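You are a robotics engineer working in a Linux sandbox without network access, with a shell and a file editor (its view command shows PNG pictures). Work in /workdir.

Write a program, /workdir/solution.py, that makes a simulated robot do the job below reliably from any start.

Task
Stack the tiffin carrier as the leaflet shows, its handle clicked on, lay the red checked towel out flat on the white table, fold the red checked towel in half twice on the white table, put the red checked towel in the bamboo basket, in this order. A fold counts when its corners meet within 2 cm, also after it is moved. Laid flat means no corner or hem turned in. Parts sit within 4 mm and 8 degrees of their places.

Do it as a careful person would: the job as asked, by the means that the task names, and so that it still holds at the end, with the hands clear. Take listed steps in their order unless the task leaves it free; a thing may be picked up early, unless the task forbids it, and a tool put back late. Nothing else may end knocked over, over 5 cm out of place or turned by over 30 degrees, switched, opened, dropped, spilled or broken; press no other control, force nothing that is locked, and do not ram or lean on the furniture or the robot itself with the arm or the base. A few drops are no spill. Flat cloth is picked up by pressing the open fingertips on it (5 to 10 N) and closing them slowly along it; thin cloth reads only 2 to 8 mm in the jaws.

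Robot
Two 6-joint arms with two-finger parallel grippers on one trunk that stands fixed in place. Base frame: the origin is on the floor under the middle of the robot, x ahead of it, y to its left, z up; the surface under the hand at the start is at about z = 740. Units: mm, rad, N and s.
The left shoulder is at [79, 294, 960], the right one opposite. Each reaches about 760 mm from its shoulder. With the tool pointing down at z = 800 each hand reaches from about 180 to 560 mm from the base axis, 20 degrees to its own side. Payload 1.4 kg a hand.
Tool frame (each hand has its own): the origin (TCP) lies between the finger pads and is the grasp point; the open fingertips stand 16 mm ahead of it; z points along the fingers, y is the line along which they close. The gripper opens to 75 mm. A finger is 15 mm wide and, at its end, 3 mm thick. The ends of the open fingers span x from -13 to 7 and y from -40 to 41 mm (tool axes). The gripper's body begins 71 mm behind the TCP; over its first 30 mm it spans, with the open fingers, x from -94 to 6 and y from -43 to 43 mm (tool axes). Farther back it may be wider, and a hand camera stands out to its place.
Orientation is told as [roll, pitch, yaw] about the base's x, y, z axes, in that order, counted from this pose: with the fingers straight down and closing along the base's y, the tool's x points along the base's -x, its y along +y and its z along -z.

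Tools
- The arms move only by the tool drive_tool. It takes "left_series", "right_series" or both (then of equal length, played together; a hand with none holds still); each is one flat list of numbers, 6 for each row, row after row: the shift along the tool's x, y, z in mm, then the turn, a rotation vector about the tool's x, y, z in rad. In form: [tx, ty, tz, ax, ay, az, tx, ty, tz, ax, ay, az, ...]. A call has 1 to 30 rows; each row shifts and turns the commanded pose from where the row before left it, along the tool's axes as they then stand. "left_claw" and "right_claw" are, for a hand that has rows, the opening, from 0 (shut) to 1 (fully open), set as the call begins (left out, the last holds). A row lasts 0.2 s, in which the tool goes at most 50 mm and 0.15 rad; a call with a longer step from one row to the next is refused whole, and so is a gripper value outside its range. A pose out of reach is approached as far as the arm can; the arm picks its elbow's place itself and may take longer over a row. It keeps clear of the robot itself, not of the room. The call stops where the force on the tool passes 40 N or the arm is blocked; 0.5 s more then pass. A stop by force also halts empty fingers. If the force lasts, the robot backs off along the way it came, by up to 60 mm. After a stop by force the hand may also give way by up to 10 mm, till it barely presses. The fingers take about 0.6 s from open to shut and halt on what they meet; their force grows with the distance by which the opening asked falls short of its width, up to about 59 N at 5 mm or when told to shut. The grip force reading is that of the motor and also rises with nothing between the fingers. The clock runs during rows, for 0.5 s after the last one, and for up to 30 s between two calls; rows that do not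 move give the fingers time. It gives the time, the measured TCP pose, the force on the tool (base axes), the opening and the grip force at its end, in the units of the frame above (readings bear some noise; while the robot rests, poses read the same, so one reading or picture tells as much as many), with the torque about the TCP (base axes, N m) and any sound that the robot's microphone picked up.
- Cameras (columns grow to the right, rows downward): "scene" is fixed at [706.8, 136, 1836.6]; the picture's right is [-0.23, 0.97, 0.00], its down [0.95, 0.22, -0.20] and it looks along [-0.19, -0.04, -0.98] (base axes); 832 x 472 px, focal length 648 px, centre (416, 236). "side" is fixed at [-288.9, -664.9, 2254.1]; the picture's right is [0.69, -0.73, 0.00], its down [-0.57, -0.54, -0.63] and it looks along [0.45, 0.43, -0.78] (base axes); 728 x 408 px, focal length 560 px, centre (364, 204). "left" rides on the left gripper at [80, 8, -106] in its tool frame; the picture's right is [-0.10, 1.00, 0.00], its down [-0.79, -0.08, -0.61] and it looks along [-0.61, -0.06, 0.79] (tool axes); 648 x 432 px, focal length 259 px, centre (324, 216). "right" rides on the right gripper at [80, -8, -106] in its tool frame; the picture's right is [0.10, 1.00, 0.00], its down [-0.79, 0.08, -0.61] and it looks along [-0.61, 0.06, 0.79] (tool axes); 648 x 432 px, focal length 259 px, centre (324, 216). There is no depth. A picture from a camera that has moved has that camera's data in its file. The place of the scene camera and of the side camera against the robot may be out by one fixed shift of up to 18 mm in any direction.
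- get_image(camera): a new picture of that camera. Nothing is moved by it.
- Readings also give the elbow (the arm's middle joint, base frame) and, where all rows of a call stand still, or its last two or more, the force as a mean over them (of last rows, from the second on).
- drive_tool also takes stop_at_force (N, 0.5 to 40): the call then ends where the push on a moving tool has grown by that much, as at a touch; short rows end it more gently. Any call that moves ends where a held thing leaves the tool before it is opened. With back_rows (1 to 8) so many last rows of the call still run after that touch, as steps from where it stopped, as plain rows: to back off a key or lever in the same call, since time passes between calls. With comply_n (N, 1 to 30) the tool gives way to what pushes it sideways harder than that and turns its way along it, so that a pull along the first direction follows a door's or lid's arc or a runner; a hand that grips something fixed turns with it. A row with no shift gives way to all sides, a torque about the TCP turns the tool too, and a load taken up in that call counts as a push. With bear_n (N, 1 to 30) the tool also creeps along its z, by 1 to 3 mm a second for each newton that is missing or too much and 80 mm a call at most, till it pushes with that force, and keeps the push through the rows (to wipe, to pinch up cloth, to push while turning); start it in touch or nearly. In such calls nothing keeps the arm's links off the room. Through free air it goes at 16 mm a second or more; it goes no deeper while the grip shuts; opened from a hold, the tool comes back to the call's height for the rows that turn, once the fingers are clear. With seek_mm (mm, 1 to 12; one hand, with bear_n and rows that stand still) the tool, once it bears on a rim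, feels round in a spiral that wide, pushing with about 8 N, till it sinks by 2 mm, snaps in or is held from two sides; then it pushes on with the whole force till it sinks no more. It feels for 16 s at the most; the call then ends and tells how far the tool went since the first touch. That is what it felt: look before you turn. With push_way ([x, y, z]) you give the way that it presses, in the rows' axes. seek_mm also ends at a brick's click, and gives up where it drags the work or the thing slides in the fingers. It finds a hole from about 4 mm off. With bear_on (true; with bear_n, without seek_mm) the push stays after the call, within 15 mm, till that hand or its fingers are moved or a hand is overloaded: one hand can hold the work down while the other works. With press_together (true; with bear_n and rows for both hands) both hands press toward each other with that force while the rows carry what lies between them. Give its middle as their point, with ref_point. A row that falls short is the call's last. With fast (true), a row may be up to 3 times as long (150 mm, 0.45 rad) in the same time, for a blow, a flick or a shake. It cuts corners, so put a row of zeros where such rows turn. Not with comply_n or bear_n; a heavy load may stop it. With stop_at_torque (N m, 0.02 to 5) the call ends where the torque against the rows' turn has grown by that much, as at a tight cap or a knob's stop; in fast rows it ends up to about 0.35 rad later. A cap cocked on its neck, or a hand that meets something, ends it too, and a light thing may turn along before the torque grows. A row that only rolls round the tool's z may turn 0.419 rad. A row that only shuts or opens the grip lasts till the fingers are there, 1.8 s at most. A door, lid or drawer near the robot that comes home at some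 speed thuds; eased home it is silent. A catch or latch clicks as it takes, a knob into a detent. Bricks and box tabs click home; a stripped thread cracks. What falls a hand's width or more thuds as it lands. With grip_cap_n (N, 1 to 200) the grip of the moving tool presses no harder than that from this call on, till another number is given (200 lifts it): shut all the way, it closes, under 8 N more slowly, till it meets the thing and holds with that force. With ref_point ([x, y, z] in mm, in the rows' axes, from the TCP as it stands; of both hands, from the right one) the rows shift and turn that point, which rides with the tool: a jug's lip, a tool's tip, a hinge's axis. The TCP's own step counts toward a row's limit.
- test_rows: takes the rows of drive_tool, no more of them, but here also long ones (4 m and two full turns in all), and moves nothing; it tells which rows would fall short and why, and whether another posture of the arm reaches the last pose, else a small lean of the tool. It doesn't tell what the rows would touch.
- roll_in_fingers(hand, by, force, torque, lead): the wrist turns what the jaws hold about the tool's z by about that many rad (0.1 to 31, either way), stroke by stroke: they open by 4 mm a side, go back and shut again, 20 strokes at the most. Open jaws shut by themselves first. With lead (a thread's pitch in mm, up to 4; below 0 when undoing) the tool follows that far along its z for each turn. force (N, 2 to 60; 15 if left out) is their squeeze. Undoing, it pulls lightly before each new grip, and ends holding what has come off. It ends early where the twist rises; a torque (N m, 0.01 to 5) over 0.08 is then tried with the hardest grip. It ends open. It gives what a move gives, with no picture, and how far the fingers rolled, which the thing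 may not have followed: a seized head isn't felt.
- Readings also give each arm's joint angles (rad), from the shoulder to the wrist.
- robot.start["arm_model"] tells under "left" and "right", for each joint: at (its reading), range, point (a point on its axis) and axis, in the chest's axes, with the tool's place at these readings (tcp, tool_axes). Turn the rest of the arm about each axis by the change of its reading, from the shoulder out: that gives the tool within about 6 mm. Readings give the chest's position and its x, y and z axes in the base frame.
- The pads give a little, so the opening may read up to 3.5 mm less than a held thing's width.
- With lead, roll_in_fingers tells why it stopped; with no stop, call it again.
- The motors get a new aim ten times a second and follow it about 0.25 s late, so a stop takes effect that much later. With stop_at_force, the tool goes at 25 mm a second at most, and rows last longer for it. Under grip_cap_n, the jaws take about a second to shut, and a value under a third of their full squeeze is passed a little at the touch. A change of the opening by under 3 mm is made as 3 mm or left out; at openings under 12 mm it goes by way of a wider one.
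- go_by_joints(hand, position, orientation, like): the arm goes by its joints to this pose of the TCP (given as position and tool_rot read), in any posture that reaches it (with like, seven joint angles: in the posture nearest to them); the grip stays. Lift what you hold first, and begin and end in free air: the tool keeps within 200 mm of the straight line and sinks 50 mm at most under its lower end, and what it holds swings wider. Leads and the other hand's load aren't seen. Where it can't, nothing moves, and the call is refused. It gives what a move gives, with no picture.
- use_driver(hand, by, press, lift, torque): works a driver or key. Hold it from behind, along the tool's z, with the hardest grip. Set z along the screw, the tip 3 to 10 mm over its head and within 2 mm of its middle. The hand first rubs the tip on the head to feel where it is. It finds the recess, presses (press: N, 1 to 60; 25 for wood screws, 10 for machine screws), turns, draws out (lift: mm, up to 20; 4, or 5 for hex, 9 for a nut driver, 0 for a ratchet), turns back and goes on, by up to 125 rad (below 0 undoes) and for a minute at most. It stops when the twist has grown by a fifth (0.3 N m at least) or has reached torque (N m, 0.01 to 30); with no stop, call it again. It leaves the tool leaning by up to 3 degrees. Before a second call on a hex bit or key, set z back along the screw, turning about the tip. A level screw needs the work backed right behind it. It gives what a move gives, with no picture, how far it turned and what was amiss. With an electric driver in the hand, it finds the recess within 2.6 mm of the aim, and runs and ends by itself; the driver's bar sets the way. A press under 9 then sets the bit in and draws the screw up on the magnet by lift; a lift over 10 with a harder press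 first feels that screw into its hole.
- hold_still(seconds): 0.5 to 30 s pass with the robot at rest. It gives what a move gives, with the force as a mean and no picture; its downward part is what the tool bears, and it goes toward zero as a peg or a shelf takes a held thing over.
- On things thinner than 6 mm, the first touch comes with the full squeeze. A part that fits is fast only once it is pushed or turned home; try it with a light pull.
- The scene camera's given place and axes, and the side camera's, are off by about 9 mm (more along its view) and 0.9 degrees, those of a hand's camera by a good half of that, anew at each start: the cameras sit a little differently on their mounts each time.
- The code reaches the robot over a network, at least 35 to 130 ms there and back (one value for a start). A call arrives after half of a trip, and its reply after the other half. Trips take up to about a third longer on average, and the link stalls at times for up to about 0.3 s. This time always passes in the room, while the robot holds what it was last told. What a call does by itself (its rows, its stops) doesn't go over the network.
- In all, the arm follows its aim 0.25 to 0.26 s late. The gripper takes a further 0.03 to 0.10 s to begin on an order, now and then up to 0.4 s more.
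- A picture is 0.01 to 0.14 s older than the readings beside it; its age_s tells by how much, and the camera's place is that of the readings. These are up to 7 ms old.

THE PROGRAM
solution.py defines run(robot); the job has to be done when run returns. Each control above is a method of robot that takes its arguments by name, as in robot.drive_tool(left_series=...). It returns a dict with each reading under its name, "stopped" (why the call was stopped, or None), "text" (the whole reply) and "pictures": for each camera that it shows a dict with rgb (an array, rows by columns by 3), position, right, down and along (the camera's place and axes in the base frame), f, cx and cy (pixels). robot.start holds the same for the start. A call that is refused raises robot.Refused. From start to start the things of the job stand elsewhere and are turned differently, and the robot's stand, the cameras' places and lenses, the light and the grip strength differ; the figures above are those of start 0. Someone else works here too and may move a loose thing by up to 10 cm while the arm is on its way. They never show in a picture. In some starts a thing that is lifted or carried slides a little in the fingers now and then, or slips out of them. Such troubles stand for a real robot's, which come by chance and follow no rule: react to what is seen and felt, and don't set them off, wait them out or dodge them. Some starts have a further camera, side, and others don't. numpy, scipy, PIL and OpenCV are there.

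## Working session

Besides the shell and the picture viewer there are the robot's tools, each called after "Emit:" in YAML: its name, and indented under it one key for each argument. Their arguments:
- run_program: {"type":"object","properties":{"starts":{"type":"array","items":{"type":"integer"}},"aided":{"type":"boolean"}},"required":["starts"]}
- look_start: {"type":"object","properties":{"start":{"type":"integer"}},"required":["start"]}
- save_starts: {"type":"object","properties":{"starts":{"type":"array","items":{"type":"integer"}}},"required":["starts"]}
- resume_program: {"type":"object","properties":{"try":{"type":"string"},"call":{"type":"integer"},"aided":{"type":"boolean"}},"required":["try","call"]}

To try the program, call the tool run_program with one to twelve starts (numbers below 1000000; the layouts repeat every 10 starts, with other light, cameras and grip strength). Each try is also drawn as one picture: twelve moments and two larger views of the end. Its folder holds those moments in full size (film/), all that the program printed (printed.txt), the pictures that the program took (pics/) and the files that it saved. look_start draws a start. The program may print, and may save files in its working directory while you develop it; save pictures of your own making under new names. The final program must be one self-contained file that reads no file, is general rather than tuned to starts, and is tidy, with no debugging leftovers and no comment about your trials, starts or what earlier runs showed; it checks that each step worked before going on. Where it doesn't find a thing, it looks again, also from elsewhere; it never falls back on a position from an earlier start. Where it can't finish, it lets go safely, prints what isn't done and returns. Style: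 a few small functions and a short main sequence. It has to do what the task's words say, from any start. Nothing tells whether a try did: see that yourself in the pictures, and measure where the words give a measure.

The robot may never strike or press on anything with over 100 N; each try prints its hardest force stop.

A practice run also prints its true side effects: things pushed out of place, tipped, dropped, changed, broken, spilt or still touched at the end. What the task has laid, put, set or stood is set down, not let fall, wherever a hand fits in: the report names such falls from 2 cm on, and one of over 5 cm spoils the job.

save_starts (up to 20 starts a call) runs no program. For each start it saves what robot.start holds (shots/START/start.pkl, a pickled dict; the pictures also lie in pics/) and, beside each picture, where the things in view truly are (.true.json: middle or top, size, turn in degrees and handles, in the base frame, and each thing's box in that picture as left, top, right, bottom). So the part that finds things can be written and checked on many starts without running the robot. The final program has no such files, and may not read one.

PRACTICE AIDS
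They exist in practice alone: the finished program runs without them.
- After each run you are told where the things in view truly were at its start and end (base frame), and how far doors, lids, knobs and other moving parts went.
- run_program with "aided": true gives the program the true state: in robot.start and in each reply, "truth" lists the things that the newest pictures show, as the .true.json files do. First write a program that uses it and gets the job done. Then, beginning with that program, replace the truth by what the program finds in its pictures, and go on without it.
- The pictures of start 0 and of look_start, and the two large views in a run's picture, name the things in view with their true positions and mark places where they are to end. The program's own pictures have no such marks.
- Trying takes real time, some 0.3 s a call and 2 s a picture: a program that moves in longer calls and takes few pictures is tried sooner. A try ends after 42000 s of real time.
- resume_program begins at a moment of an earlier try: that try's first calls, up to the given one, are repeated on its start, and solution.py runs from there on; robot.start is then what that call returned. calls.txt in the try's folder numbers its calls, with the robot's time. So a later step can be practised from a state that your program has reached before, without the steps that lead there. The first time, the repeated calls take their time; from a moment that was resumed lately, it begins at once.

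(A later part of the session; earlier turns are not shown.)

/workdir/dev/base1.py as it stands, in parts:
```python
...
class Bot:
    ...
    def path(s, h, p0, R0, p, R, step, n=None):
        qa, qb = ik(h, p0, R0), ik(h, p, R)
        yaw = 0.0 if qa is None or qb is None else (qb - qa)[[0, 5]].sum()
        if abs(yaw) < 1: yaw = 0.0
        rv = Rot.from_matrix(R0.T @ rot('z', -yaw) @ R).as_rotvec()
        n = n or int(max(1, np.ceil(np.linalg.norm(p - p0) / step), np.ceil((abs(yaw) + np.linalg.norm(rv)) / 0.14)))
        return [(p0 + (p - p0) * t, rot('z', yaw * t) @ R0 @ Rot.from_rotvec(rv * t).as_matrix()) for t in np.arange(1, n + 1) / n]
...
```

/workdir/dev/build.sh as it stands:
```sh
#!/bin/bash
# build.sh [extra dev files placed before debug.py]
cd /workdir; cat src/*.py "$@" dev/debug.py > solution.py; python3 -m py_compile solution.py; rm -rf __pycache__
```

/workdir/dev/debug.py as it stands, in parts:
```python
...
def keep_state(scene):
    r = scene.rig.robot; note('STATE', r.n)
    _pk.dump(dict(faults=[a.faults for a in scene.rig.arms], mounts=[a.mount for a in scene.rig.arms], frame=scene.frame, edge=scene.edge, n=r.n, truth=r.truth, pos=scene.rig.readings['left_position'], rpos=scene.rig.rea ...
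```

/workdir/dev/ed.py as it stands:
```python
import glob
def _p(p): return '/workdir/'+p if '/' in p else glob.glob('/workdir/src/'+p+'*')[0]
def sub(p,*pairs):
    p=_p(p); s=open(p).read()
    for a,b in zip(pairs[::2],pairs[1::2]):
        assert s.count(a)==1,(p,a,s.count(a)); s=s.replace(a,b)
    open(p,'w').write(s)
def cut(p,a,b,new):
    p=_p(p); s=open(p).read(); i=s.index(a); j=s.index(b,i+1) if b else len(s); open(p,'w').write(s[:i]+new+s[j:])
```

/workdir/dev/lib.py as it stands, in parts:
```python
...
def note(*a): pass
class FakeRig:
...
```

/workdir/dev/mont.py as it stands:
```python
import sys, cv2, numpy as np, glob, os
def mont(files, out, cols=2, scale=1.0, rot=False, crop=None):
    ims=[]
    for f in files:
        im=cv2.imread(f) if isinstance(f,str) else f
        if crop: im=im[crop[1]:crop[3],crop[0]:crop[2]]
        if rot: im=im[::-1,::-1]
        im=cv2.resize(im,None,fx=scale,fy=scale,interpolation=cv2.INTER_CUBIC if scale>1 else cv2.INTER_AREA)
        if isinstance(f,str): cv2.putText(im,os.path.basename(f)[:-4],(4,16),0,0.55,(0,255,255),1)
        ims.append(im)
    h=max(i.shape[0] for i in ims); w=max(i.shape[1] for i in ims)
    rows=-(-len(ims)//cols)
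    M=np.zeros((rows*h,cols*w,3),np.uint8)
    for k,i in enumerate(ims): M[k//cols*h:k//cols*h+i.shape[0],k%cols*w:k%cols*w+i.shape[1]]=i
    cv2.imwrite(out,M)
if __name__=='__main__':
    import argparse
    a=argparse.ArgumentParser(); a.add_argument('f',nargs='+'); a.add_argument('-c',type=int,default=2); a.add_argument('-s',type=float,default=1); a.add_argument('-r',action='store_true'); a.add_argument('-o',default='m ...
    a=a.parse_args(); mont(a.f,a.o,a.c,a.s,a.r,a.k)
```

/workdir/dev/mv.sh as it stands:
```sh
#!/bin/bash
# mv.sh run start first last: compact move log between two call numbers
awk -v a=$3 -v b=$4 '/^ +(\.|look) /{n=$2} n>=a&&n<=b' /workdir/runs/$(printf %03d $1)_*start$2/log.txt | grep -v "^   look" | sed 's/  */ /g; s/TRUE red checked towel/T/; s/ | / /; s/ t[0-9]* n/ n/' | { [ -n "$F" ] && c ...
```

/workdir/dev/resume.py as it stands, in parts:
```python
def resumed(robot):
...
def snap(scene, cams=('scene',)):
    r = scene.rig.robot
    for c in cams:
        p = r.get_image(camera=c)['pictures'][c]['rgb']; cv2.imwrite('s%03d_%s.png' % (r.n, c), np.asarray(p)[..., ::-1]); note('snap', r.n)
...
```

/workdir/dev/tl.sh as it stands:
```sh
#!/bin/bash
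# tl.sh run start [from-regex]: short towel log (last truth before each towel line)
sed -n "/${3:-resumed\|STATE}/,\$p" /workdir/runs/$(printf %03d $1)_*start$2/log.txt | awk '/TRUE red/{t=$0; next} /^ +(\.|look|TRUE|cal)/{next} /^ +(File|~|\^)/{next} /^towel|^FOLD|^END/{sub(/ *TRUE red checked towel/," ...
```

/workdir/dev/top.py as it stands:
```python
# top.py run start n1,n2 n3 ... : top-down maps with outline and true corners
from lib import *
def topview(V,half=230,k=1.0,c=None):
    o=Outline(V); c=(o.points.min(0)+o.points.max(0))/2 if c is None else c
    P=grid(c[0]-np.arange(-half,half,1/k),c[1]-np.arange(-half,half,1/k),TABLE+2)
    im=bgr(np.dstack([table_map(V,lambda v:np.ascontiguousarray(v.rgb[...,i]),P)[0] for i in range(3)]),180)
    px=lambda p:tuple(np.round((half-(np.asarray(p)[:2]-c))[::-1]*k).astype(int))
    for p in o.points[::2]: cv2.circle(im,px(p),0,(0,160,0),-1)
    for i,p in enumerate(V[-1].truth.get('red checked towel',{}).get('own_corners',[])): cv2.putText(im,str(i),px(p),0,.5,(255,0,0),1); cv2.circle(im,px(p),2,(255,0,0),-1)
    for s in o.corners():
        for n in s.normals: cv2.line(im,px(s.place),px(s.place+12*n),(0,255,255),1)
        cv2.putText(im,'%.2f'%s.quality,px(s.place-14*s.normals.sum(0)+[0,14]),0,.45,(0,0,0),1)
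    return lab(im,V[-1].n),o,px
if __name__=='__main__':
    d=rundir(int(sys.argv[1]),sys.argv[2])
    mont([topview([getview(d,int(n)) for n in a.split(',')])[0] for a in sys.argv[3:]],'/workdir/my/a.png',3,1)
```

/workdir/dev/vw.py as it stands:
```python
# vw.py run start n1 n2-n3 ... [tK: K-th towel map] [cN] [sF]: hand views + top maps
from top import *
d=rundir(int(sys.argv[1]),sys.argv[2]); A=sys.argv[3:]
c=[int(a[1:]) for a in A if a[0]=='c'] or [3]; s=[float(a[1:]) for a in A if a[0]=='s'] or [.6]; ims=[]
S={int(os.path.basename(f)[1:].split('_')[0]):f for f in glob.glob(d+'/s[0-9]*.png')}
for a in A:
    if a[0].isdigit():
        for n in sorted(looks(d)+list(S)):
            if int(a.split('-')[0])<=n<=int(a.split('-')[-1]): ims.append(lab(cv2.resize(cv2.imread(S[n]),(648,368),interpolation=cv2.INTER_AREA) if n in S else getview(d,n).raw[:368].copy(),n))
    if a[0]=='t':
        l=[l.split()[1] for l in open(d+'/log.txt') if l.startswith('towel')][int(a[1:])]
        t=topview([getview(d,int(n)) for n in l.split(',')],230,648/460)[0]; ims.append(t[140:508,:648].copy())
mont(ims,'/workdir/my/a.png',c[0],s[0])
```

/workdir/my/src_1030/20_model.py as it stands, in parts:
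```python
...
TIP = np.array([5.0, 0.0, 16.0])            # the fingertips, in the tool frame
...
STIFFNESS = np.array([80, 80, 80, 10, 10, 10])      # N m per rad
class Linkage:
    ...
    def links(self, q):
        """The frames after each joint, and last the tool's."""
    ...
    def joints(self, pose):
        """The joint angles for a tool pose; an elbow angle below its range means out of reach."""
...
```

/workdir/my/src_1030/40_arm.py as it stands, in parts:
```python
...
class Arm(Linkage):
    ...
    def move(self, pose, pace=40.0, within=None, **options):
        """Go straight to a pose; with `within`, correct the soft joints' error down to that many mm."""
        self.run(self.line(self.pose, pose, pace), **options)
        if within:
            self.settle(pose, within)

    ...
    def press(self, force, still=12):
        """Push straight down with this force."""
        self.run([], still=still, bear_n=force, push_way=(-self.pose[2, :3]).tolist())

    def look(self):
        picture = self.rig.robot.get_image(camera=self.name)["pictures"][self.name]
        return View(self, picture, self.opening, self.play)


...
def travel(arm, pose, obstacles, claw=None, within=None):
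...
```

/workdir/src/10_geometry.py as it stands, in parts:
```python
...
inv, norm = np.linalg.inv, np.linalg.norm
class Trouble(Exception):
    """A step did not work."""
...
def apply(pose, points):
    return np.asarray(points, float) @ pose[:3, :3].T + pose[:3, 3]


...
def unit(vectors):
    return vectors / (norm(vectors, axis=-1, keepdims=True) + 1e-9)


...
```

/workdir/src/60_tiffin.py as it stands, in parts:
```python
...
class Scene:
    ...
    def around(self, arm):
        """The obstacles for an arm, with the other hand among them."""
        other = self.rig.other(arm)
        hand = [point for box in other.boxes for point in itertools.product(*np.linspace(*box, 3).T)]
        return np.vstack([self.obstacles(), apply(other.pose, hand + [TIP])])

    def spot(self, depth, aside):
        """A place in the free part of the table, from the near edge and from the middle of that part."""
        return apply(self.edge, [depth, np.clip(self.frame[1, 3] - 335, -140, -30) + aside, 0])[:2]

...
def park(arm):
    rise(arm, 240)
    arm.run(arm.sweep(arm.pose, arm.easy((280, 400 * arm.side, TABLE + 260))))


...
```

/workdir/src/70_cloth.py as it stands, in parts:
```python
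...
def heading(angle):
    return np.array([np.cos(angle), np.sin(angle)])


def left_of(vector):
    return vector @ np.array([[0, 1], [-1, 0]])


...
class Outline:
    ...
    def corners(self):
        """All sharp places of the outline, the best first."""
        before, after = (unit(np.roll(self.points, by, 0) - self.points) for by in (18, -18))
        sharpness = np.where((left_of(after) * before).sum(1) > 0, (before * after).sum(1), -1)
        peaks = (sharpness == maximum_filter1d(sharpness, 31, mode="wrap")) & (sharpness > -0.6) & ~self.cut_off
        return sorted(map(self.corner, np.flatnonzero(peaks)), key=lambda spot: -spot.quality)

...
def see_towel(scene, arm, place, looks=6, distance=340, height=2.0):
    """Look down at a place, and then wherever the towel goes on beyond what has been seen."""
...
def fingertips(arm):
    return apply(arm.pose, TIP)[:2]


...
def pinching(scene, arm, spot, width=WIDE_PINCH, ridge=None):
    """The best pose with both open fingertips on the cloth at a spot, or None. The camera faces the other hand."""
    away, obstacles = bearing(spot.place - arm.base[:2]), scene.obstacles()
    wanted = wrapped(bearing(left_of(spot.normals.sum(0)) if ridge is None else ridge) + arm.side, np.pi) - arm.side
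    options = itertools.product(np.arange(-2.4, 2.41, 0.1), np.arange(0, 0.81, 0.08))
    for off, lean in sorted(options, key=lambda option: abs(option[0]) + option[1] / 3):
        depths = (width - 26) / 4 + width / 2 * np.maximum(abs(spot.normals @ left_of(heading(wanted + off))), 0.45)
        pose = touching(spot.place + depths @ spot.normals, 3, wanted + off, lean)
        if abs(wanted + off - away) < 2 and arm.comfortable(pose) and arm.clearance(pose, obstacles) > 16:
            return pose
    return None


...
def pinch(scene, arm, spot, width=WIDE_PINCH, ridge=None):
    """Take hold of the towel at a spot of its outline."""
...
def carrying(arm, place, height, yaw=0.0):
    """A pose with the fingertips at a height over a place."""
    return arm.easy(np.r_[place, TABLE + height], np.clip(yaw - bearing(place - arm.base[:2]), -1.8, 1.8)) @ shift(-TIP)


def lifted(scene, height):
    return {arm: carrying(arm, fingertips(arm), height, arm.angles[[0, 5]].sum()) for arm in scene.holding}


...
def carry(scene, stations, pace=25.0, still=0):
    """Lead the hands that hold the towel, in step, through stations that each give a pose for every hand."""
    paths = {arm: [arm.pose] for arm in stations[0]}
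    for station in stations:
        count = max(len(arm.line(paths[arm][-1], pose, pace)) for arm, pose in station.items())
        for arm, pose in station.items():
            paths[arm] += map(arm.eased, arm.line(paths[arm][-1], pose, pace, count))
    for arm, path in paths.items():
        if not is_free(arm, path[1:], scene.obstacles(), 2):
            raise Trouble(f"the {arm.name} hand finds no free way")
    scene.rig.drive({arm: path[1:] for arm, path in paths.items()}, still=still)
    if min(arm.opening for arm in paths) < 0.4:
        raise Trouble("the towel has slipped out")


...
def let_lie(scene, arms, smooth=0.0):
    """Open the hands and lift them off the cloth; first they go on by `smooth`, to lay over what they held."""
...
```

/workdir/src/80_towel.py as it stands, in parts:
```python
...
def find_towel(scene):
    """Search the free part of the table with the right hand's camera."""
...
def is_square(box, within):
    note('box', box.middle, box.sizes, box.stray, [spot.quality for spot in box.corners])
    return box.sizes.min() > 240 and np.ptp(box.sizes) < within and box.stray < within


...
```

View /workdir/my/a.png

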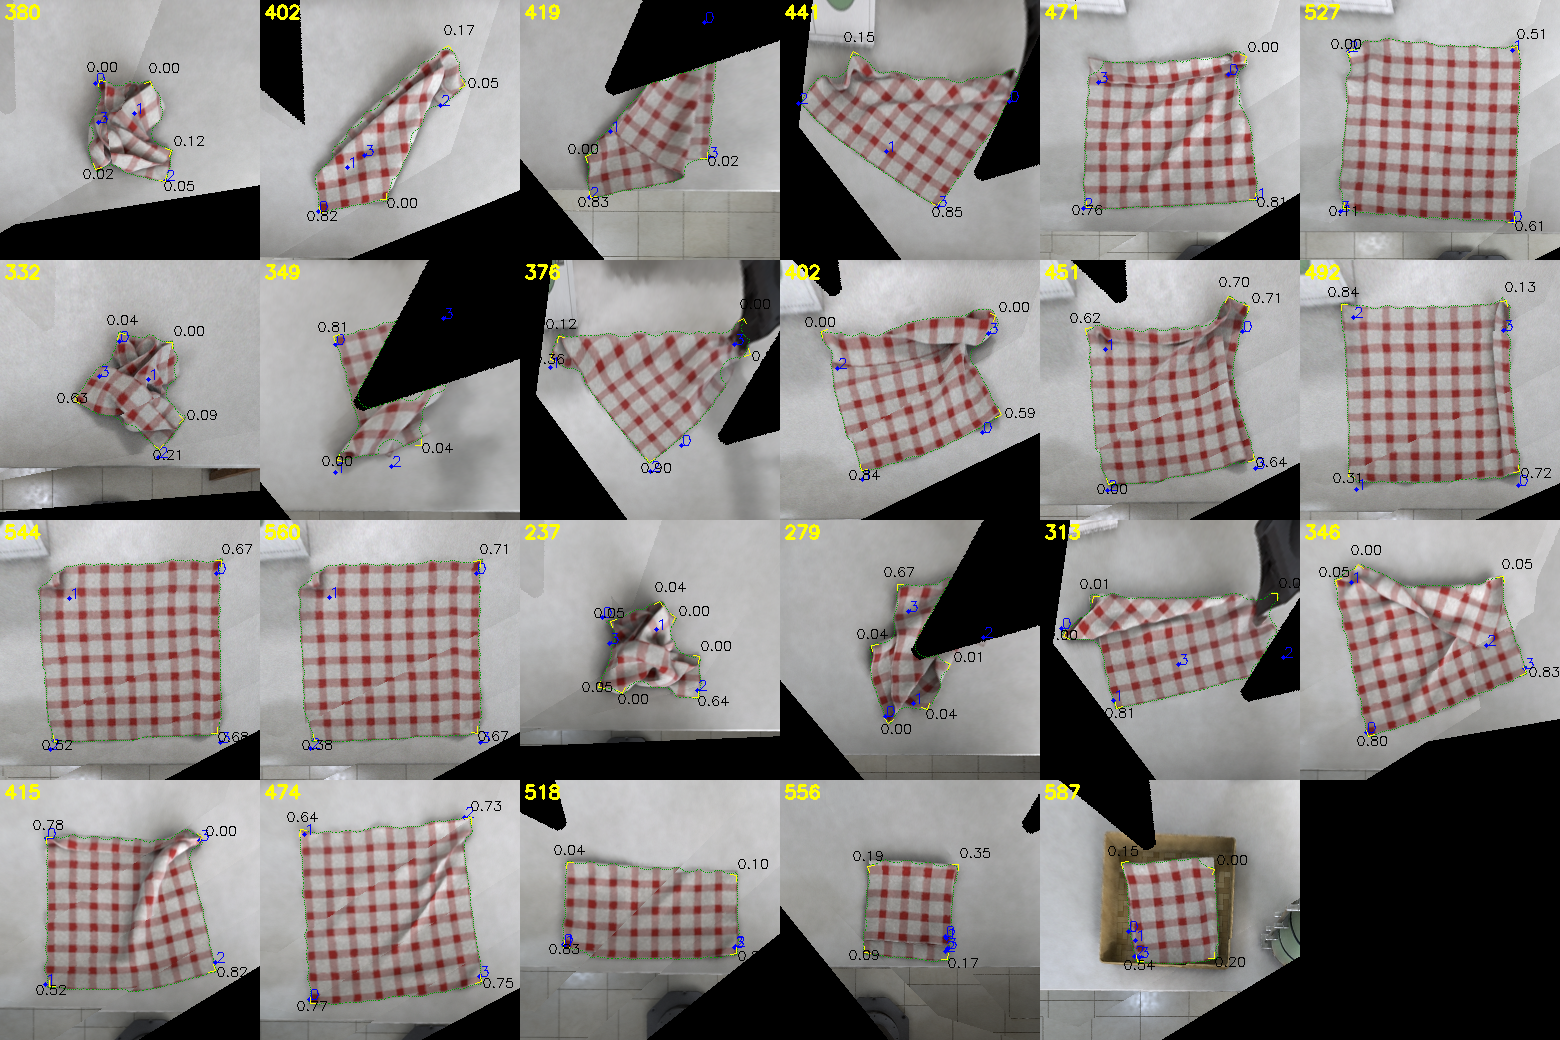

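```bash
cd /workdir/dev; CAP=9000 W=125 ./mv.sh 37 35 518 590
```

```text
towel 514,516,518 ([341.9,-194.6] 0.82) ([355.8,137.0] 0.82) ([491.4,-195.4] 0.09) ([517.2,129.7] 0.06)
FOLD [421.3,-30.6] [171.5,331.2] [164.2,321.0] 10.66 (0.82 0.82 0.06 0.09)
STATE 518
STEP fold_again
 . 519 r n6 <484 -30 791 y-2 p-14 r0> op 71.90
 . 520 r n2 <487 -31 756 y-2 p-14 r-0> op 71.90
 . 521 r n3 <488 -34 746 y-2 p-14 r-0> op 71.90
 . 522 r n1 <485 -36 742 y-2 p-14 r-0> op 71.90
 . 523 r n1 <486 -35 744 y-2 p-14 r-0> op 71.90
 . 524 r n4 <483 -35 739 y-2 p-13 r-0> op 71.90
 . 526 r n1 <481 -38 738 y-2 p-12 r-1> op 3.20
 T ([[384,130,754],[382,128,741],[365,-195,741],[363,-191,742]],0.47,766)
 . 527 r n4 <485 -35 743 y-2 p-13 r-0> op 3.20
 T ([[384,130,754],[382,127,741],[369,-194,741],[367,-191,742]],0.47,767)
gather right <487.9 -33.5 761.7 y-2.5 p-14.3 r0.0> 72 3.20 528
 . 529 r n3 <486 -34 763 y-2 p-13 r-0> op 3.20
 T ([[385,127,754],[383,125,741],[373,-192,741],[371,-189,742]],0.46,784)
 . 530 r n1 <486 -34 764 y-2 p-14 r0> op 16.20
 T ([[385,127,755],[383,125,741],[373,-192,741],[371,-189,742]],0.46,781)
 . 531 r n5 <467 -31 751 y-2 p-14 r0> op 16.20
 T ([[386,129,755],[383,126,741],[373,-194,741],[371,-190,742]],0.46,776)
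 . 532 r n1 <466 -31 752 y-2 p-14 r-0> op 3.50
 T ([[400,126,754],[398,124,741],[375,-193,741],[373,-190,742]],0.44,779)
walk 3.50 533
 . 534 r n2 <464 -33 765 y-2 p-14 r-0> op 3.50
 T ([[400,125,754],[398,124,741],[375,-193,741],[373,-190,742]],0.44,791)
 . 535 r n1 <466 -31 768 y-2 p-14 r-0> op 15.40
 T ([[400,125,754],[398,124,741],[376,-193,741],[373,-190,742]],0.44,784)
 . 536 r n5 <446 -32 750 y-2 p-14 r-0> op 15.40
 . 537 r n1 <445 -32 749 y-2 p-14 r0> op 3.50
 T ([[401,122,754],[398,121,741],[376,-193,741],[373,-190,742]],0.44,784)
walk 3.50 538
 . 539 r n3 <444 -32 769 y-2 p-14 r0> op 3.50
 T ([[402,118,754],[399,117,741],[379,-191,741],[377,-187,742]],0.42,803)
 . 540 r n1 <444 -32 769 y-2 p-14 r0> op 15.70
 T ([[402,119,754],[399,117,741],[379,-191,741],[377,-187,742]],0.43,790)
 . 541 r n5 <424 -30 752 y-2 p-14 r-0> op 15.70
 T ([[402,119,754],[399,117,741],[379,-191,741],[377,-187,742]],0.43,789)
 . 542 r n1 <423 -30 751 y-2 p-14 r-0> op 3.80
 T ([[398,112,754],[396,111,741],[379,-188,741],[377,-184,742]],0.41,791)
walk 3.80 543
 . 544 r n9 <424 -28 921 y-5 p-3 r2> op 3.80
 T ([[355,6,792],[352,-31,790],[354,-21,757],[355,-26,765]],08,948)
 . 545 r n15 <258 -1 917 y88 p0 r0> op 3.50
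 T ([[246,-63,788],[274,-51,786],[281,-84,761],[302,-75,767]],08,947)
 . 546 r n22 <474 6 758 y90 p-3 r-4> op 3.80
 T ([[360,-71,758],[360,-72,746],[335,-70,749],[340,-75,741]],0.23,789)
 . 547 r n1 <475 6 757 y90 p-3 r-4> op 19.70
 T ([[360,-71,758],[360,-72,747],[334,-70,749],[340,-75,741]],0.24,789)
 . 548 r n4 <477 6 816 y91 p-3 r-5> op 19.70
 T ([[363,-71,758],[361,-72,747],[335,-70,750],[341,-75,742]],0.27,758)
 . 549 r n7 <481 7 953 y92 p-11 r-16> op 19.70
 . 550 r n16 <276 -399 983 y-24 p-0 r-0> op 19.70
 . 551 l n10 <381 20 944 y-39 p-6 r0> op 0.00
 . 553 l n2 <308 40 941 y-45 p0 r0> op 0.00
 . 555 l n4 <414 -43 932 y-43 p-20 r-0> op 0.00
towel 552,554,556 ([494.4,78.0] 0.38) ([499.5,-94.9] 0.27) ([318.9,-71.9] 0.16) ([330.8,85.7] 0.12)
FOLD [412.2,0.6] [180.1,162.7] [171.5,165.6] 7.65 (0.12 0.16 0.38 0.29)
STATE 556
STEP put_in_basket
 . 557 l n13 <372 494 1006 y33 p-11 r0> op 0.00
basket 0.83 <462.0 586.0 740.0 y-2.6 p0.0 r0.0>
 . 559 l n22 <498 -3 793 y-93 p-18 r0> op 46.40
 . 560 l n2 <497 -7 763 y-94 p-18 r-0> op 46.40
 . 561 l n1 <493 -3 749 y-93 p-18 r-1> op 46.40
 . 562 l n1 <495 -5 755 y-94 p-18 r-0> op 46.40
 . 563 l n2 <500 -7 756 y-94 p-18 r0> op 46.40
 . 564 l n1 <498 -5 749 y-94 p-18 r0> op 46.40
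 . 565 l n1 <495 -4 743 y-93 p-18 r-0> op 46.40
 . 566 l n1 <496 -4 742 y-93 p-18 r-0> op 46.40
 T ([[363,-71,758],[361,-72,747],[335,-70,749],[341,-75,742]],0.27,758)
 . 567 l n1 <496 -4 746 y-93 p-18 r-0> op 46.40
 T ([[363,-71,758],[361,-72,747],[335,-70,750],[341,-75,742]],0.27,758)
 . 568 l n4 <492 -2 740 y-93 p-17 r-0> op 46.40
 T ([[363,-71,758],[361,-72,747],[335,-70,749],[341,-75,741]],0.27,758)
 . 570 l n1 <488 -1 740 y-93 p-17 r-1> op 34.20
 T ([[365,-70,758],[363,-72,747],[337,-70,749],[343,-75,742]],0.27,758)
 . 571 l n1 <483 -1 740 y-93 p-17 r-0> op 23.20
 T ([[367,-70,758],[364,-72,747],[338,-70,749],[344,-75,741]],0.27,759)
 . 572 l n1 <481 -0 740 y-94 p-18 r-0> op 11.90
 T ([[366,-70,758],[364,-72,747],[338,-70,749],[344,-75,741]],0.26,763)
 . 573 l n1 <479 -0 741 y-93 p-18 r0> op 3.50
 T ([[363,-71,758],[361,-72,747],[335,-70,749],[341,-75,741]],0.26,766)
 . 574 l n4 <476 -0 744 y-93 p-18 r0> op 3.50
 T ([[360,-71,759],[358,-72,747],[332,-71,749],[338,-75,741]],0.26,766)
gather left <497.1 -4.9 763.8 y-93.9 p-18.3 r0.0> 46.00 3.50 575
 . 576 l n10 <473 -0 936 y-96 p-8 r13> op 3.50
 T ([[463,-55,796],[482,-53,793],[479,-51,761],[492,-45,761]],08,957)
 . 577 l n30 <352 78 1090 y44 p-3 r-21> op 3.20
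 T ([[440,92,953],[425,91,945],[434,82,916],[418,81,913]],09,1109)
 . 578 l n30 <371 588 1024 y88 p-10 r-11> op 3.20
 T ([[401,661,886],[395,648,878],[408,653,849],[393,644,845]],09,1040)
 T ([[401,661,886],[395,649,878],[408,654,849],[391,644,845]],08,1040)
basket 0.32 <468.0 586.0 740.0 y-1.5 p0.0 r0.0>
 . 580 l n5 <321 589 994 y88 p-5 r-4> op 3.20
 T ([[348,651,850],[340,639,844],[351,641,814],[339,628,813]],08,1013)
 . 581 l n27 <522 592 764 y89 p-8 r-11> op 3.20
 T ([[423,674,745],[406,662,745],[376,663,745],[373,654,764]],0.26,783)
 . 582 l n1 <523 591 762 y89 p-8 r-11> op 20.30
 T ([[423,675,745],[405,662,745],[375,663,745],[373,654,763]],0.27,776)
 . 583 l n8 <540 589 814 y89 p-9 r-13> op 20.30
 T ([[423,675,745],[405,662,745],[375,663,745],[373,654,763]],0.28,768)
 . 584 l n9 <424 545 938 y35 p-11 r-0> op 0.00
 . 586 l n2 <368 523 942 y36 p0 r0> op 0.00
towel 585,587 ([362.7,652.4] 0.55) ([368.2,509.3] 0.17) ([548.1,681.1] 0.13) ([538.3,509.6] 0.00)
FOLD [455.7,586.3] [189.7,163.8] [180.1,162.7] 13.68 (0.55 0.17 0.13 0.00)
STATE 587
 . 588 l n2 <368 524 983 y36 p-6 r0> op 0.00
 . 589 l n4 <274 399 983 y25 p-0 r-0> op 0.00
 . 590 r n1 <274 -397 984 y-24 p-0 r0> op 19.70
real 3245.67
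```

```bash
cd /workdir/dev; python3 vw.py 37 35 520-590 c4 s0.6
```

```text
(no output)
```

View /workdir/my/a.png

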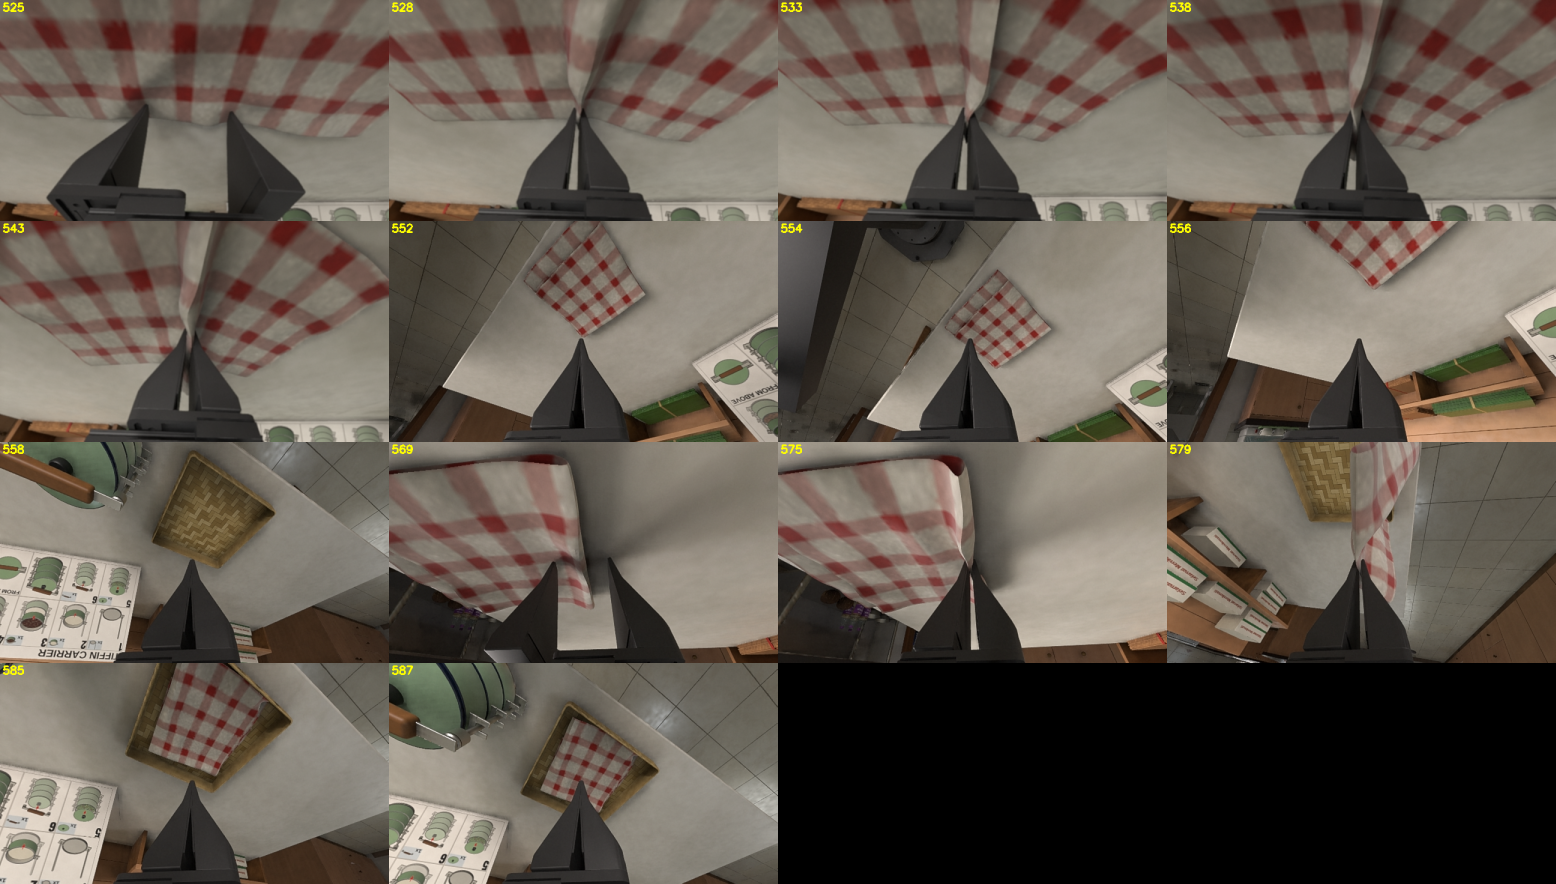

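```bash
cd /workdir/dev; grep -h "^gather" ../runs/037_*start35/log.txt | cut -c1-90; cat > t50.py <<'E'
from lib import *
rig=FakeRig()
def C(arm,pose):
    q=arm.joints(pose); f=arm.links(q); J=np.cross(f[range(6),:3,[2,1,1,1,0,2]],apply(f[6],TIP)-f[:6,:3,3])/1000
    return J.T@np.diag(1/STIFFNESS)@J*1000
for arm,y in ((rig.left,90),(rig.right,-200)):
  for x in (400,470,530,580,620,660):
    for yaw in (0,-arm.side*1.57):
        p=carrying(arm,np.array([x,y]),3,yaw); c=C(arm,p)
        print(arm.name,x,yaw,'lean %.2f'%np.arccos(-p[2,2]),'Czz %.2f Czx %.2f Cxx %.2f Cxy %.2f'%(c[2,2],c[2,0],c[0,0],c[0,1]), 'ratio %.2f'%(c[2,2]/c[2,0]))
for x in (560,600,640,680,720):
    for arm,y in ((rig.left,90),(rig.right,-200)):
        try: p=carrying(arm,np.array([x,y]),330,-arm.side*1.57); print(x,arm.name,'lean %.2f'%np.arccos(-p[2,2]),p[:3,0])
        except Trouble: print(x,arm.name,'no')
E
python3 t50.py
```

```text
gather right <397.2 -332.4 759.0 | y100.3 p0.0 r0.0> 46.00 0.00 248
gather right <384.7 -326.1 759.0 | y104.6 p0.0 r0.0> 51.00 0.00 261
gather right <375.4 -325.2 759.0 | y102.3 p0.0 r0.0> 57.00 2.00 273
gather left <450.2 -114.3 758.3 | y17.0 p-41.3 r0.0> 46.00 0.00 289
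gather left <451.7 -121.0 757.7 | y17.0 p-45.8 r-0.0> 51.00 3.50 301
gather left <479.6 47.4 759.0 | y-119.0 p0.0 r0.0> 46.00 2.00 327
gather right <514.4 -274.5 759.0 | y-23.4 p0.0 r0.0> 29.00 1.70 356
gather left <379.1 3.8 759.0 | y-120.6 p0.0 r0.0> 29.00 0.00 369
gather left <380.3 3.2 759.0 | y-115.1 p0.0 r0.0> 34.00 0.00 382
gather left <378.5 1.2 759.0 | y-114.7 p0.0 r0.0> 40.00 2.60 396
gather right <404.8 -224.5 759.0 | y-30.5 p0.0 r0.0> 29.00 0.00 427
gather right <402.5 -224.0 759.0 | y-30.5 p0.0 r0.0> 34.00 2.00 441
gather left <353.0 62.1 759.0 | y-131.3 p0.0 r0.0> 29.00 2.60 454
gather right <550.5 -177.2 759.0 | y94.5 p0.0 r0.0> 44 2.90 490
gather left <500.2 104.1 759.0 | y-88.0 p0.0 r0.0> 44 2.90 505
gather right <487.9 -33.5 761.7 | y-2.5 p-14.3 r0.0> 72 3.20 528
gather left <497.1 -4.9 763.8 | y-93.9 p-18.3 r0.0> 46.00 3.50 575
left 400 0 lean 0.00 Czz 2.42 Czx 0.47 Cxx 8.27 Cxy -1.48 ratio 5.17
left 400 -1.57 lean 0.00 Czz 2.44 Czx 1.35 Cxx 7.77 Cxy -1.89 ratio 1.80
left 470 0 lean 0.00 Czz 3.16 Czx 0.62 Cxx 8.13 Cxy -0.87 ratio 5.07
left 470 -1.57 lean 0.00 Czz 3.19 Czx 1.61 Cxx 7.93 Cxy -1.33 ratio 1.98
left 530 0 lean 0.15 Czz 3.83 Czx 1.78 Cxx 8.33 Cxy -0.51 ratio 2.15
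left 530 -1.57 lean 0.10 Czz 4.00 Czx 2.45 Cxx 7.95 Cxy -0.98 ratio 1.63
left 580 0 lean 0.35 Czz 4.95 Czx 3.38 Cxx 8.37 Cxy -0.16 ratio 1.47
left 580 -1.57 lean 0.25 Czz 5.07 Czx 3.60 Cxx 7.76 Cxy -0.71 ratio 1.41
left 620 0 lean 0.50 Czz 6.22 Czx 4.47 Cxx 8.02 Cxy 0.23 ratio 1.39
left 620 -1.57 lean 0.40 Czz 6.35 Czx 4.62 Cxx 7.33 Cxy -0.44 ratio 1.37
left 660 0 lean 0.70 Czz 8.12 Czx 5.62 Cxx 7.24 Cxy 0.74 ratio 1.44
left 660 -1.57 lean 0.60 Czz 8.24 Czx 5.66 Cxx 6.45 Cxy -0.07 ratio 1.46
right 400 0 lean 0.00 Czz 1.93 Czx 0.40 Cxx 9.01 Cxy 1.00 ratio 4.78
right 400 1.57 lean 0.00 Czz 1.97 Czx 1.51 Cxx 8.79 Cxy 1.81 ratio 1.31
right 470 0 lean 0.00 Czz 2.67 Czx 0.63 Cxx 8.67 Cxy 0.63 ratio 4.26
right 470 1.57 lean 0.00 Czz 2.73 Czx 1.81 Cxx 8.74 Cxy 1.32 ratio 1.51
right 530 0 lean 0.05 Czz 3.35 Czx 1.10 Cxx 8.39 Cxy 0.35 ratio 3.04
right 530 1.57 lean 0.00 Czz 3.49 Czx 1.98 Cxx 8.47 Cxy 0.93 ratio 1.76
right 580 0 lean 0.25 Czz 4.15 Czx 2.77 Cxx 8.57 Cxy 0.20 ratio 1.50
right 580 1.57 lean 0.10 Czz 4.31 Czx 2.81 Cxx 8.24 Cxy 0.76 ratio 1.53
right 620 0 lean 0.40 Czz 5.21 Czx 3.98 Cxx 8.30 Cxy 0.02 ratio 1.31
right 620 1.57 lean 0.25 Czz 5.35 Czx 3.97 Cxx 7.93 Cxy 0.70 ratio 1.35
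right 660 0 lean 0.55 Czz 6.62 Czx 5.05 Cxx 7.72 Cxy -0.19 ratio 1.31
right 660 1.57 lean 0.45 Czz 7.01 Czx 5.28 Cxx 7.20 Cxy 0.62 ratio 1.33
560 left lean 0.65 [ 0.07  0.97 -0.23]
560 right lean 0.55 [ 0.03 -0.99 -0.1 ]
600 left lean 0.80 [ 0.1   0.96 -0.26]
600 right lean 0.65 [ 0.04 -0.99 -0.11]
640 left lean 0.90 [ 0.12  0.96 -0.27]
640 right lean 0.80 [ 0.05 -0.99 -0.12]
680 left lean 1.05 [ 0.15  0.95 -0.28]
680 right lean 0.95 [ 0.07 -0.99 -0.13]
720 left lean 1.20 [ 0.18  0.94 -0.28]
720 right lean 1.10 [ 0.08 -0.99 -0.13]
```

```bash
cd /workdir; cp -r src my/src_1200
cd dev; python3 - <<'E'
from ed import *
sub('70_cloth','''depths = (width - 26) / 4 + width / 2 * np.maximum(abs(spot.normals @ left_of(heading(wanted + off))), 0.45)''',
'''depths = (width - 6) / 4 + width / 2 * np.maximum(abs(spot.normals @ left_of(heading(wanted + off))), 0.3)''',
'''    if min(arm.opening for arm in paths) < 0.4:
        raise Trouble("the towel has slipped out")
''','''    if any(arm.opening < 0.4 for arm in scene.holding):
        raise Trouble("the towel has slipped out")
    if any(norm((arm.pose - path[-1])[:3, 3]) > 45 for arm, path in paths.items()):
        raise Trouble("a hand has not got to its place")
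''')
E
cat > x21.py <<'E'
def drag(scene, starts, ends):
    arms = scene.rig.arms
    def station(places, height):
        return {arm: carrying(arm, place, height, -1.3 * arm.side) for arm, place in zip(arms, places)}
    for arm in arms:
        travel(arm, station(starts, 50)[arm], scene.around(arm), claw=0)
        arm.move(station(starts, 8)[arm], pace=15, within=3)
    carry(scene, [station(starts, -7), station((starts + ends) / 2, -7)], pace=10)
    snap(scene)
    carry(scene, [station(ends, -7), station(ends, 60)], pace=10)

def run(robot):
    scene = resumed(robot); left, right = arms = scene.rig.arms
    box = scene.towel
    ends = box.corners[:2]
    way = unit(ends[0].place - ends[1].place)
    pinch(scene, right, ends[1], 46, way)
    pinch(scene, left, ends[0], 46, way)
    span = norm(fingertips(left) - fingertips(right)); hang = span + 34 - 56
    note('span', span)
    station = functools.partial(abreast, scene, span, 1.45)
    carry(scene, [lifted(scene, 80), station(150, hang + 40)], still=2); snap(scene)
    carry(scene, [station(350, hang + 25)], still=2); snap(scene); left.look()
    carry(scene, [station(270, hang - 45)], pace=18); snap(scene); left.look()
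    carry(scene, [station(90, 110), station(-35, 30)], pace=18); snap(scene)
    let_lie(scene, arms); snap(scene)
    park(left)
    out = see_towel(scene, right, scene.spot(170, -60)); box = out.box()
    far = np.array([spot.place + 22 * spot.normals.sum(0) for spot in box.corners[2:]])
    gap = norm(far[0] - far[1])
    drag(scene, far, np.array([scene.spot(gap + 44 - 22 + 15, arm.side * (gap / 2 + 3)) for arm in arms]))
    snap(scene)
    scene.towel = find_towel(scene).box(); is_square(scene.towel, 18); keep_state(scene)
E
cd ..; dev/build.sh dev/resume.py dev/x21.py; ls runs | tail -3
```

```text
037_start37
037_start38
037_start39
```

Emit:
resume_program:
  try: "037_start33"
  call: 560
  aided: true

```text
start 33: the program ran to its end; ended at 825 s after 61 calls; force stops 0; side effects: none; picture: runs/038_start33/film.png
truly, at the start (base frame, mm): tiffin frame middle [406.0, 300.0, 831.0], turned -87.0 degrees; rice tier middle [465.0, -51.0, 766.0], turned -87.0 degrees; rendang tier middle [434.0, 122.0, 766.0], turned 172.0 degrees; green bean tier middle [560.0, 300.0, 766.0], turned -90.0 degrees; tiffin lid middle [612.0, -50.0, 753.0], turned -156.0 degrees; tiffin handle middle [560.0, 119.0, 749.0], turned -102.0 degrees; red checked towel middle [473.0, -262.0, 759.0], its own corners [[576.0, -227.0, 747.0], [503.0, -283.0, 741.0], [353.0, -303.0, 741.0], [509.0, -189.0, 752.0]], 23% lying open; white table top [737.0, 290.0, 740.0], turned -90.0 degrees; towel basket top [479.0, 548.0, 744.0], turned -77.0 degrees; bamboo basket middle [479.0, 548.0, 757.0], turned -77.0 degrees
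truly, at the end (base frame, mm): tiffin frame middle [382.0, 257.0, 831.0], turned -88.0 degrees; rice tier middle [383.0, 256.0, 770.0], turned 92.0 degrees; rendang tier middle [382.0, 257.0, 816.0], turned -88.0 degrees; green bean tier middle [382.0, 258.0, 862.0], turned -88.0 degrees; tiffin lid middle [381.0, 256.0, 895.0], turned -175.0 degrees; tiffin handle middle [382.0, 257.0, 923.0], turned -87.0 degrees; red checked towel middle [508.0, -85.0, 741.0], its own corners [[680.0, -245.0, 748.0], [643.0, 62.0, 760.0], [334.0, 78.0, 741.0], [349.0, -259.0, 741.0]], 99% lying open; white table top [737.0, 290.0, 740.0], turned -90.0 degrees; towel basket top [479.0, 548.0, 744.0], turned -77.0 degrees; bamboo basket middle [479.0, 548.0, 757.0], turned -77.0 degrees
```

```bash
cd /workdir/dev; ./tl.sh 38 33; python3 vw.py 38 33 561-700 t0 t1 c5 s0.48
```

```text
resumed 544 <399.1 254.5 740.0 | y-87.5 p0.0> <338.0 0.0 740.0 | y-0.0 p0.0 r0.0> [17,-2]
close 546 ([391,-261] 0.63)
gather right <424.5 -239.3 759.0 | y92.7 p0.0> 46 2.20 555
close 557 ([386,61] 0.85) ([457,-273] 0.00)
gather left <420.6 40.8 759.0 | y-87.3 p0.0> 46 2.30 565
span 289.64
snap 567
snap 569
snap 572
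snap 575
snap 578
  T ([[550,-252,750],[534,54,772],[323,81,640],[317,-252,642]],0.74,772)
towel 582,584,586 ([567,-253] 0.87) ([569,76] 0.55) ([320,-249] 0.38) ([341,81] 0.32)
snap 593
snap 595
  T ([[680,-245,748],[643,62,760],[334,78,741],[349,-259,741]],0.99,760)
towel 599,601,603,605 ([703,-245] 0.85) ([347,75] 0.84) ([368,-254] 0.78) ([679,86] 0.00)
box [523,-80] [337,340] 11.67 (0.84 0.78 0.00 0.85)
STATE 605
real 347.16
```

View /workdir/my/a.png

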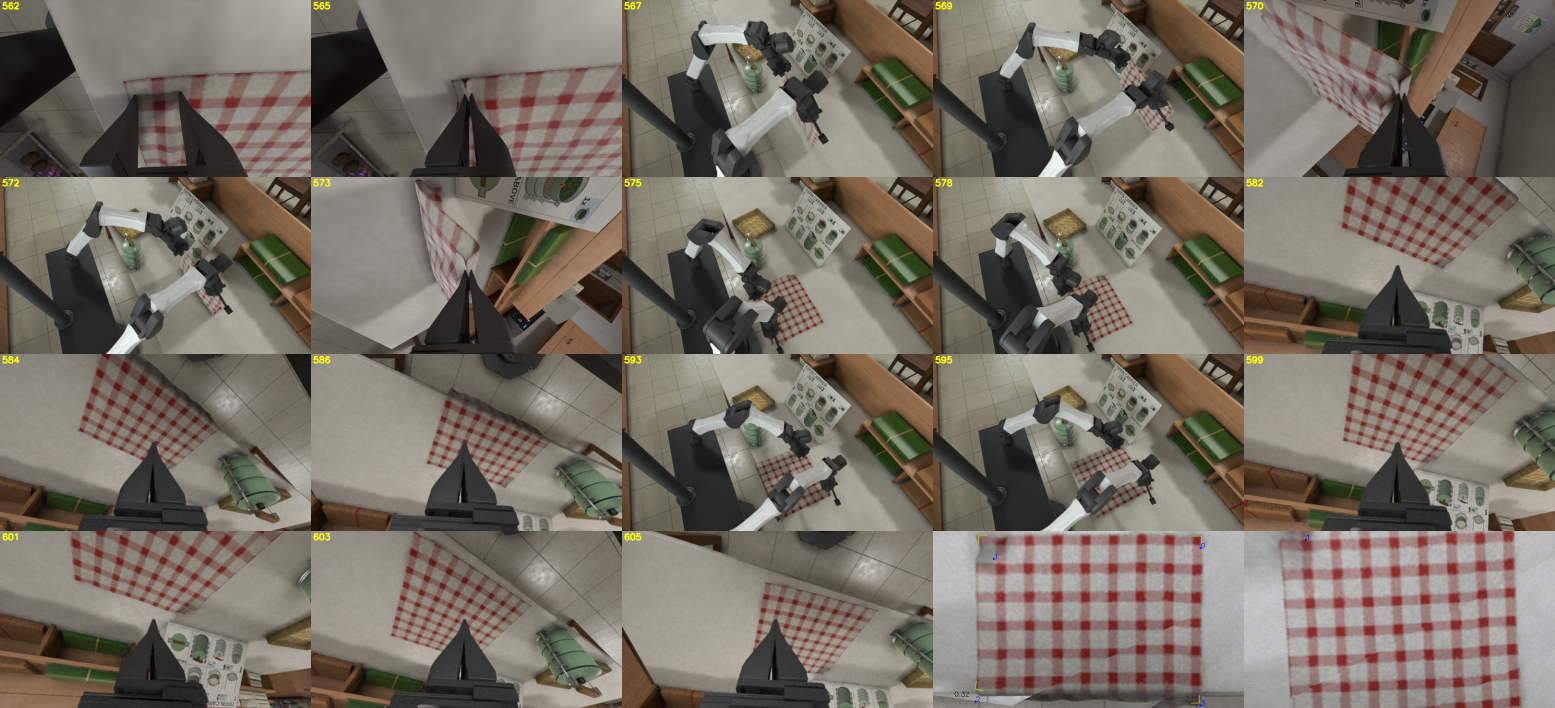

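```bash
cd /workdir/dev; CAP=3500 W=150 ./mv.sh 37 38 533 560
```

```text
 . 533 l n2 <382 -258 787 y-57 p-40 r-0> op 29.00
 . 534 l n2 <386 -261 758 y-56 p-41 r0> op 29.00
 . 535 l n1 <383 -256 748 y-56 p-40 r-0> op 29.00
 . 536 l n1 <386 -259 754 y-56 p-41 r-0> op 29.00
 . 537 l n3 <387 -260 748 y-56 p-41 r-0> op 29.00
 . 538 l n1 <386 -258 743 y-56 p-41 r-0> op 29.00
 . 539 l n4 <384 -255 736 y-56 p-40 r0> op 29.00
 T ([[416,-90,760],[503,-236,744],[678,-334,759],[443,-138,750]],0.36,791)
 . 541 l n1 <386 -253 737 y-57 p-40 r1> op 2.00
 T ([[411,-91,758],[491,-243,744],[682,-329,760],[423,-154,746]],0.35,791)
 . 542 l n4 <390 -259 741 y-56 p-41 r0> op 2.00
 T ([[406,-96,753],[491,-243,744],[682,-329,760],[419,-160,745]],0.36,791)
gather left <382.4 -252.8 758.3 y-56.4 p-41.3 r0.0> 29.00 2.00 543
 . 544 l n26 <387 -257 821 y-54 p-44 r-3> op 2.00
 . 544 r n26 <632 -316 835 y43 p-22 r-15> op 2.90
 !! 544 {'left hand out of reach, approached as far as the arm can': 'row 6 (row 6: the arm would meet the other arm; short by 7.0 mm and 0.0 rad)', '
 T ([[399,-131,750],[478,-271,772],[694,-290,834],[408,-192,743]],0.28,876)
 . 545 l n2 <386 -244 821 y-53 p-44 r-4> op 2.00
 . 545 r n2 <632 -322 834 y43 p-21 r-15> op 2.90
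 T ([[400,-130,751],[480,-265,774],[693,-299,832],[408,-191,743]],0.28,874)
 . 546 l n2 <387 -233 820 y-53 p-44 r-4> op 2.00
 . 546 r n2 <631 -335 834 y43 p-21 r-15> op 2.90
 T ([[403,-130,752],[484,-264,776],[693,-311,832],[409,-191,744]],0.27,874)
span 252.94
 . 547 l n3 <389 -255 827 y-53 p-44 r-4> op 2.00
 . 547 r n3 <630 -314 830 y43 p-21 r-15> op 2.90
 T ([[400,-136,743],[480,-257,783],[691,-289,829],[407,-198,745]],0.28,870)
 . 548 l n22 <256 90 1083 y-46 p-19 r-0> op 2.00
 . 548 r n22 <256 -148 1081 y46 p-25 r-4> op 2.90
 T ([[256,132,908],[283,1,1034],[324,-132,1087],[250,100,970]],0.15,1122)
 . 549 l n30 <631 87 758 y-50 p-29 r14> op 2.00
 . 549 r n30 <627 -154 753 y49 p-22 r-14> op 2.90
 T ([[476,144,741],[612,-1,741],[659,-95,752],[549,106,741]],0.35,790)
 . 550 l n1 <632 94 755 y-49 p-29 r15> op 20.00
 . 550 r n1 <626 -153 750 y49 p-23 r-13> op 19.70
 T ([[476,144,741],[614,0,741],[661,-90,741],[549,107,741]],0.35,787)
 . 551 l n8 <656 128 801 y-49 p-27 r15> op 20.00
 . 551 r n8 <653 -189 805 y50 p-24 r-17> op 19.70
 T ([[479,130,741],[619,-18,741],[680,-128,741],[552,94,741]],0.37,821)
 . 552 l n9 <658 128 986 y-54 p-38 r24> op 20.00
 . 553 l n12 <277 398 984 y23 p-0 r-0> op 20.00
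 . 554 r n6 <439 -107 939 y26 p-8 r-0> op 2.00
 T ([[526,115,741],[487,-116,762],[495,-127,866],[541,35,741]],0.28,952)
 T ([[526,115,741],[488,-117,763],[494,-128,867],[541,35,741]],0.28,952)
 . 556 r n2 <487 -65 930 y27 p-20 r-0> op 2.00
 T ([[526,115,741],[491,-110,766],[548,-74,861],[541,35,741]],0.24,942)
 T ([[526,115,741],[491,-109,765],[548,-73,861],[541,35,741]],0.24,941)
 . 558 r n3 <556 15 900 y31 p-33 r0> op 2.00
 T ([[526,115,741],[589,-84,741],[612,15,833],[541,35,741]],0.22,909)
 T ([[526,115,741],[589,-90,750],[611,15,833],[541,35,741]],0.22,909)
towel 555,557,559 ([752.1,197.4] 0.05) ([671.5,37.5] 0.00) ([798.7,152.1] 0.00) ([405.5,-71.9] 0.00)
STATE 559
box [590.8,47.5] [416.0,140.6] 62.95 (0.00 0.00 0.00 0.00)
box [590.8,47.5] [416.0,140.6] 62.95 (0.00 0.00 0.00 0.00)
 . 560 r n5 <436 -55 845 y32 p-1 r-0> op 2.00
 T ([[526,115,741],[556,-5,745],[486,-22,782],[541,35,741]],0.26,859)
 T ([[526,115,741],[556,-5,745],[486,-23,781],[541,35,741]],0.26,859)
```

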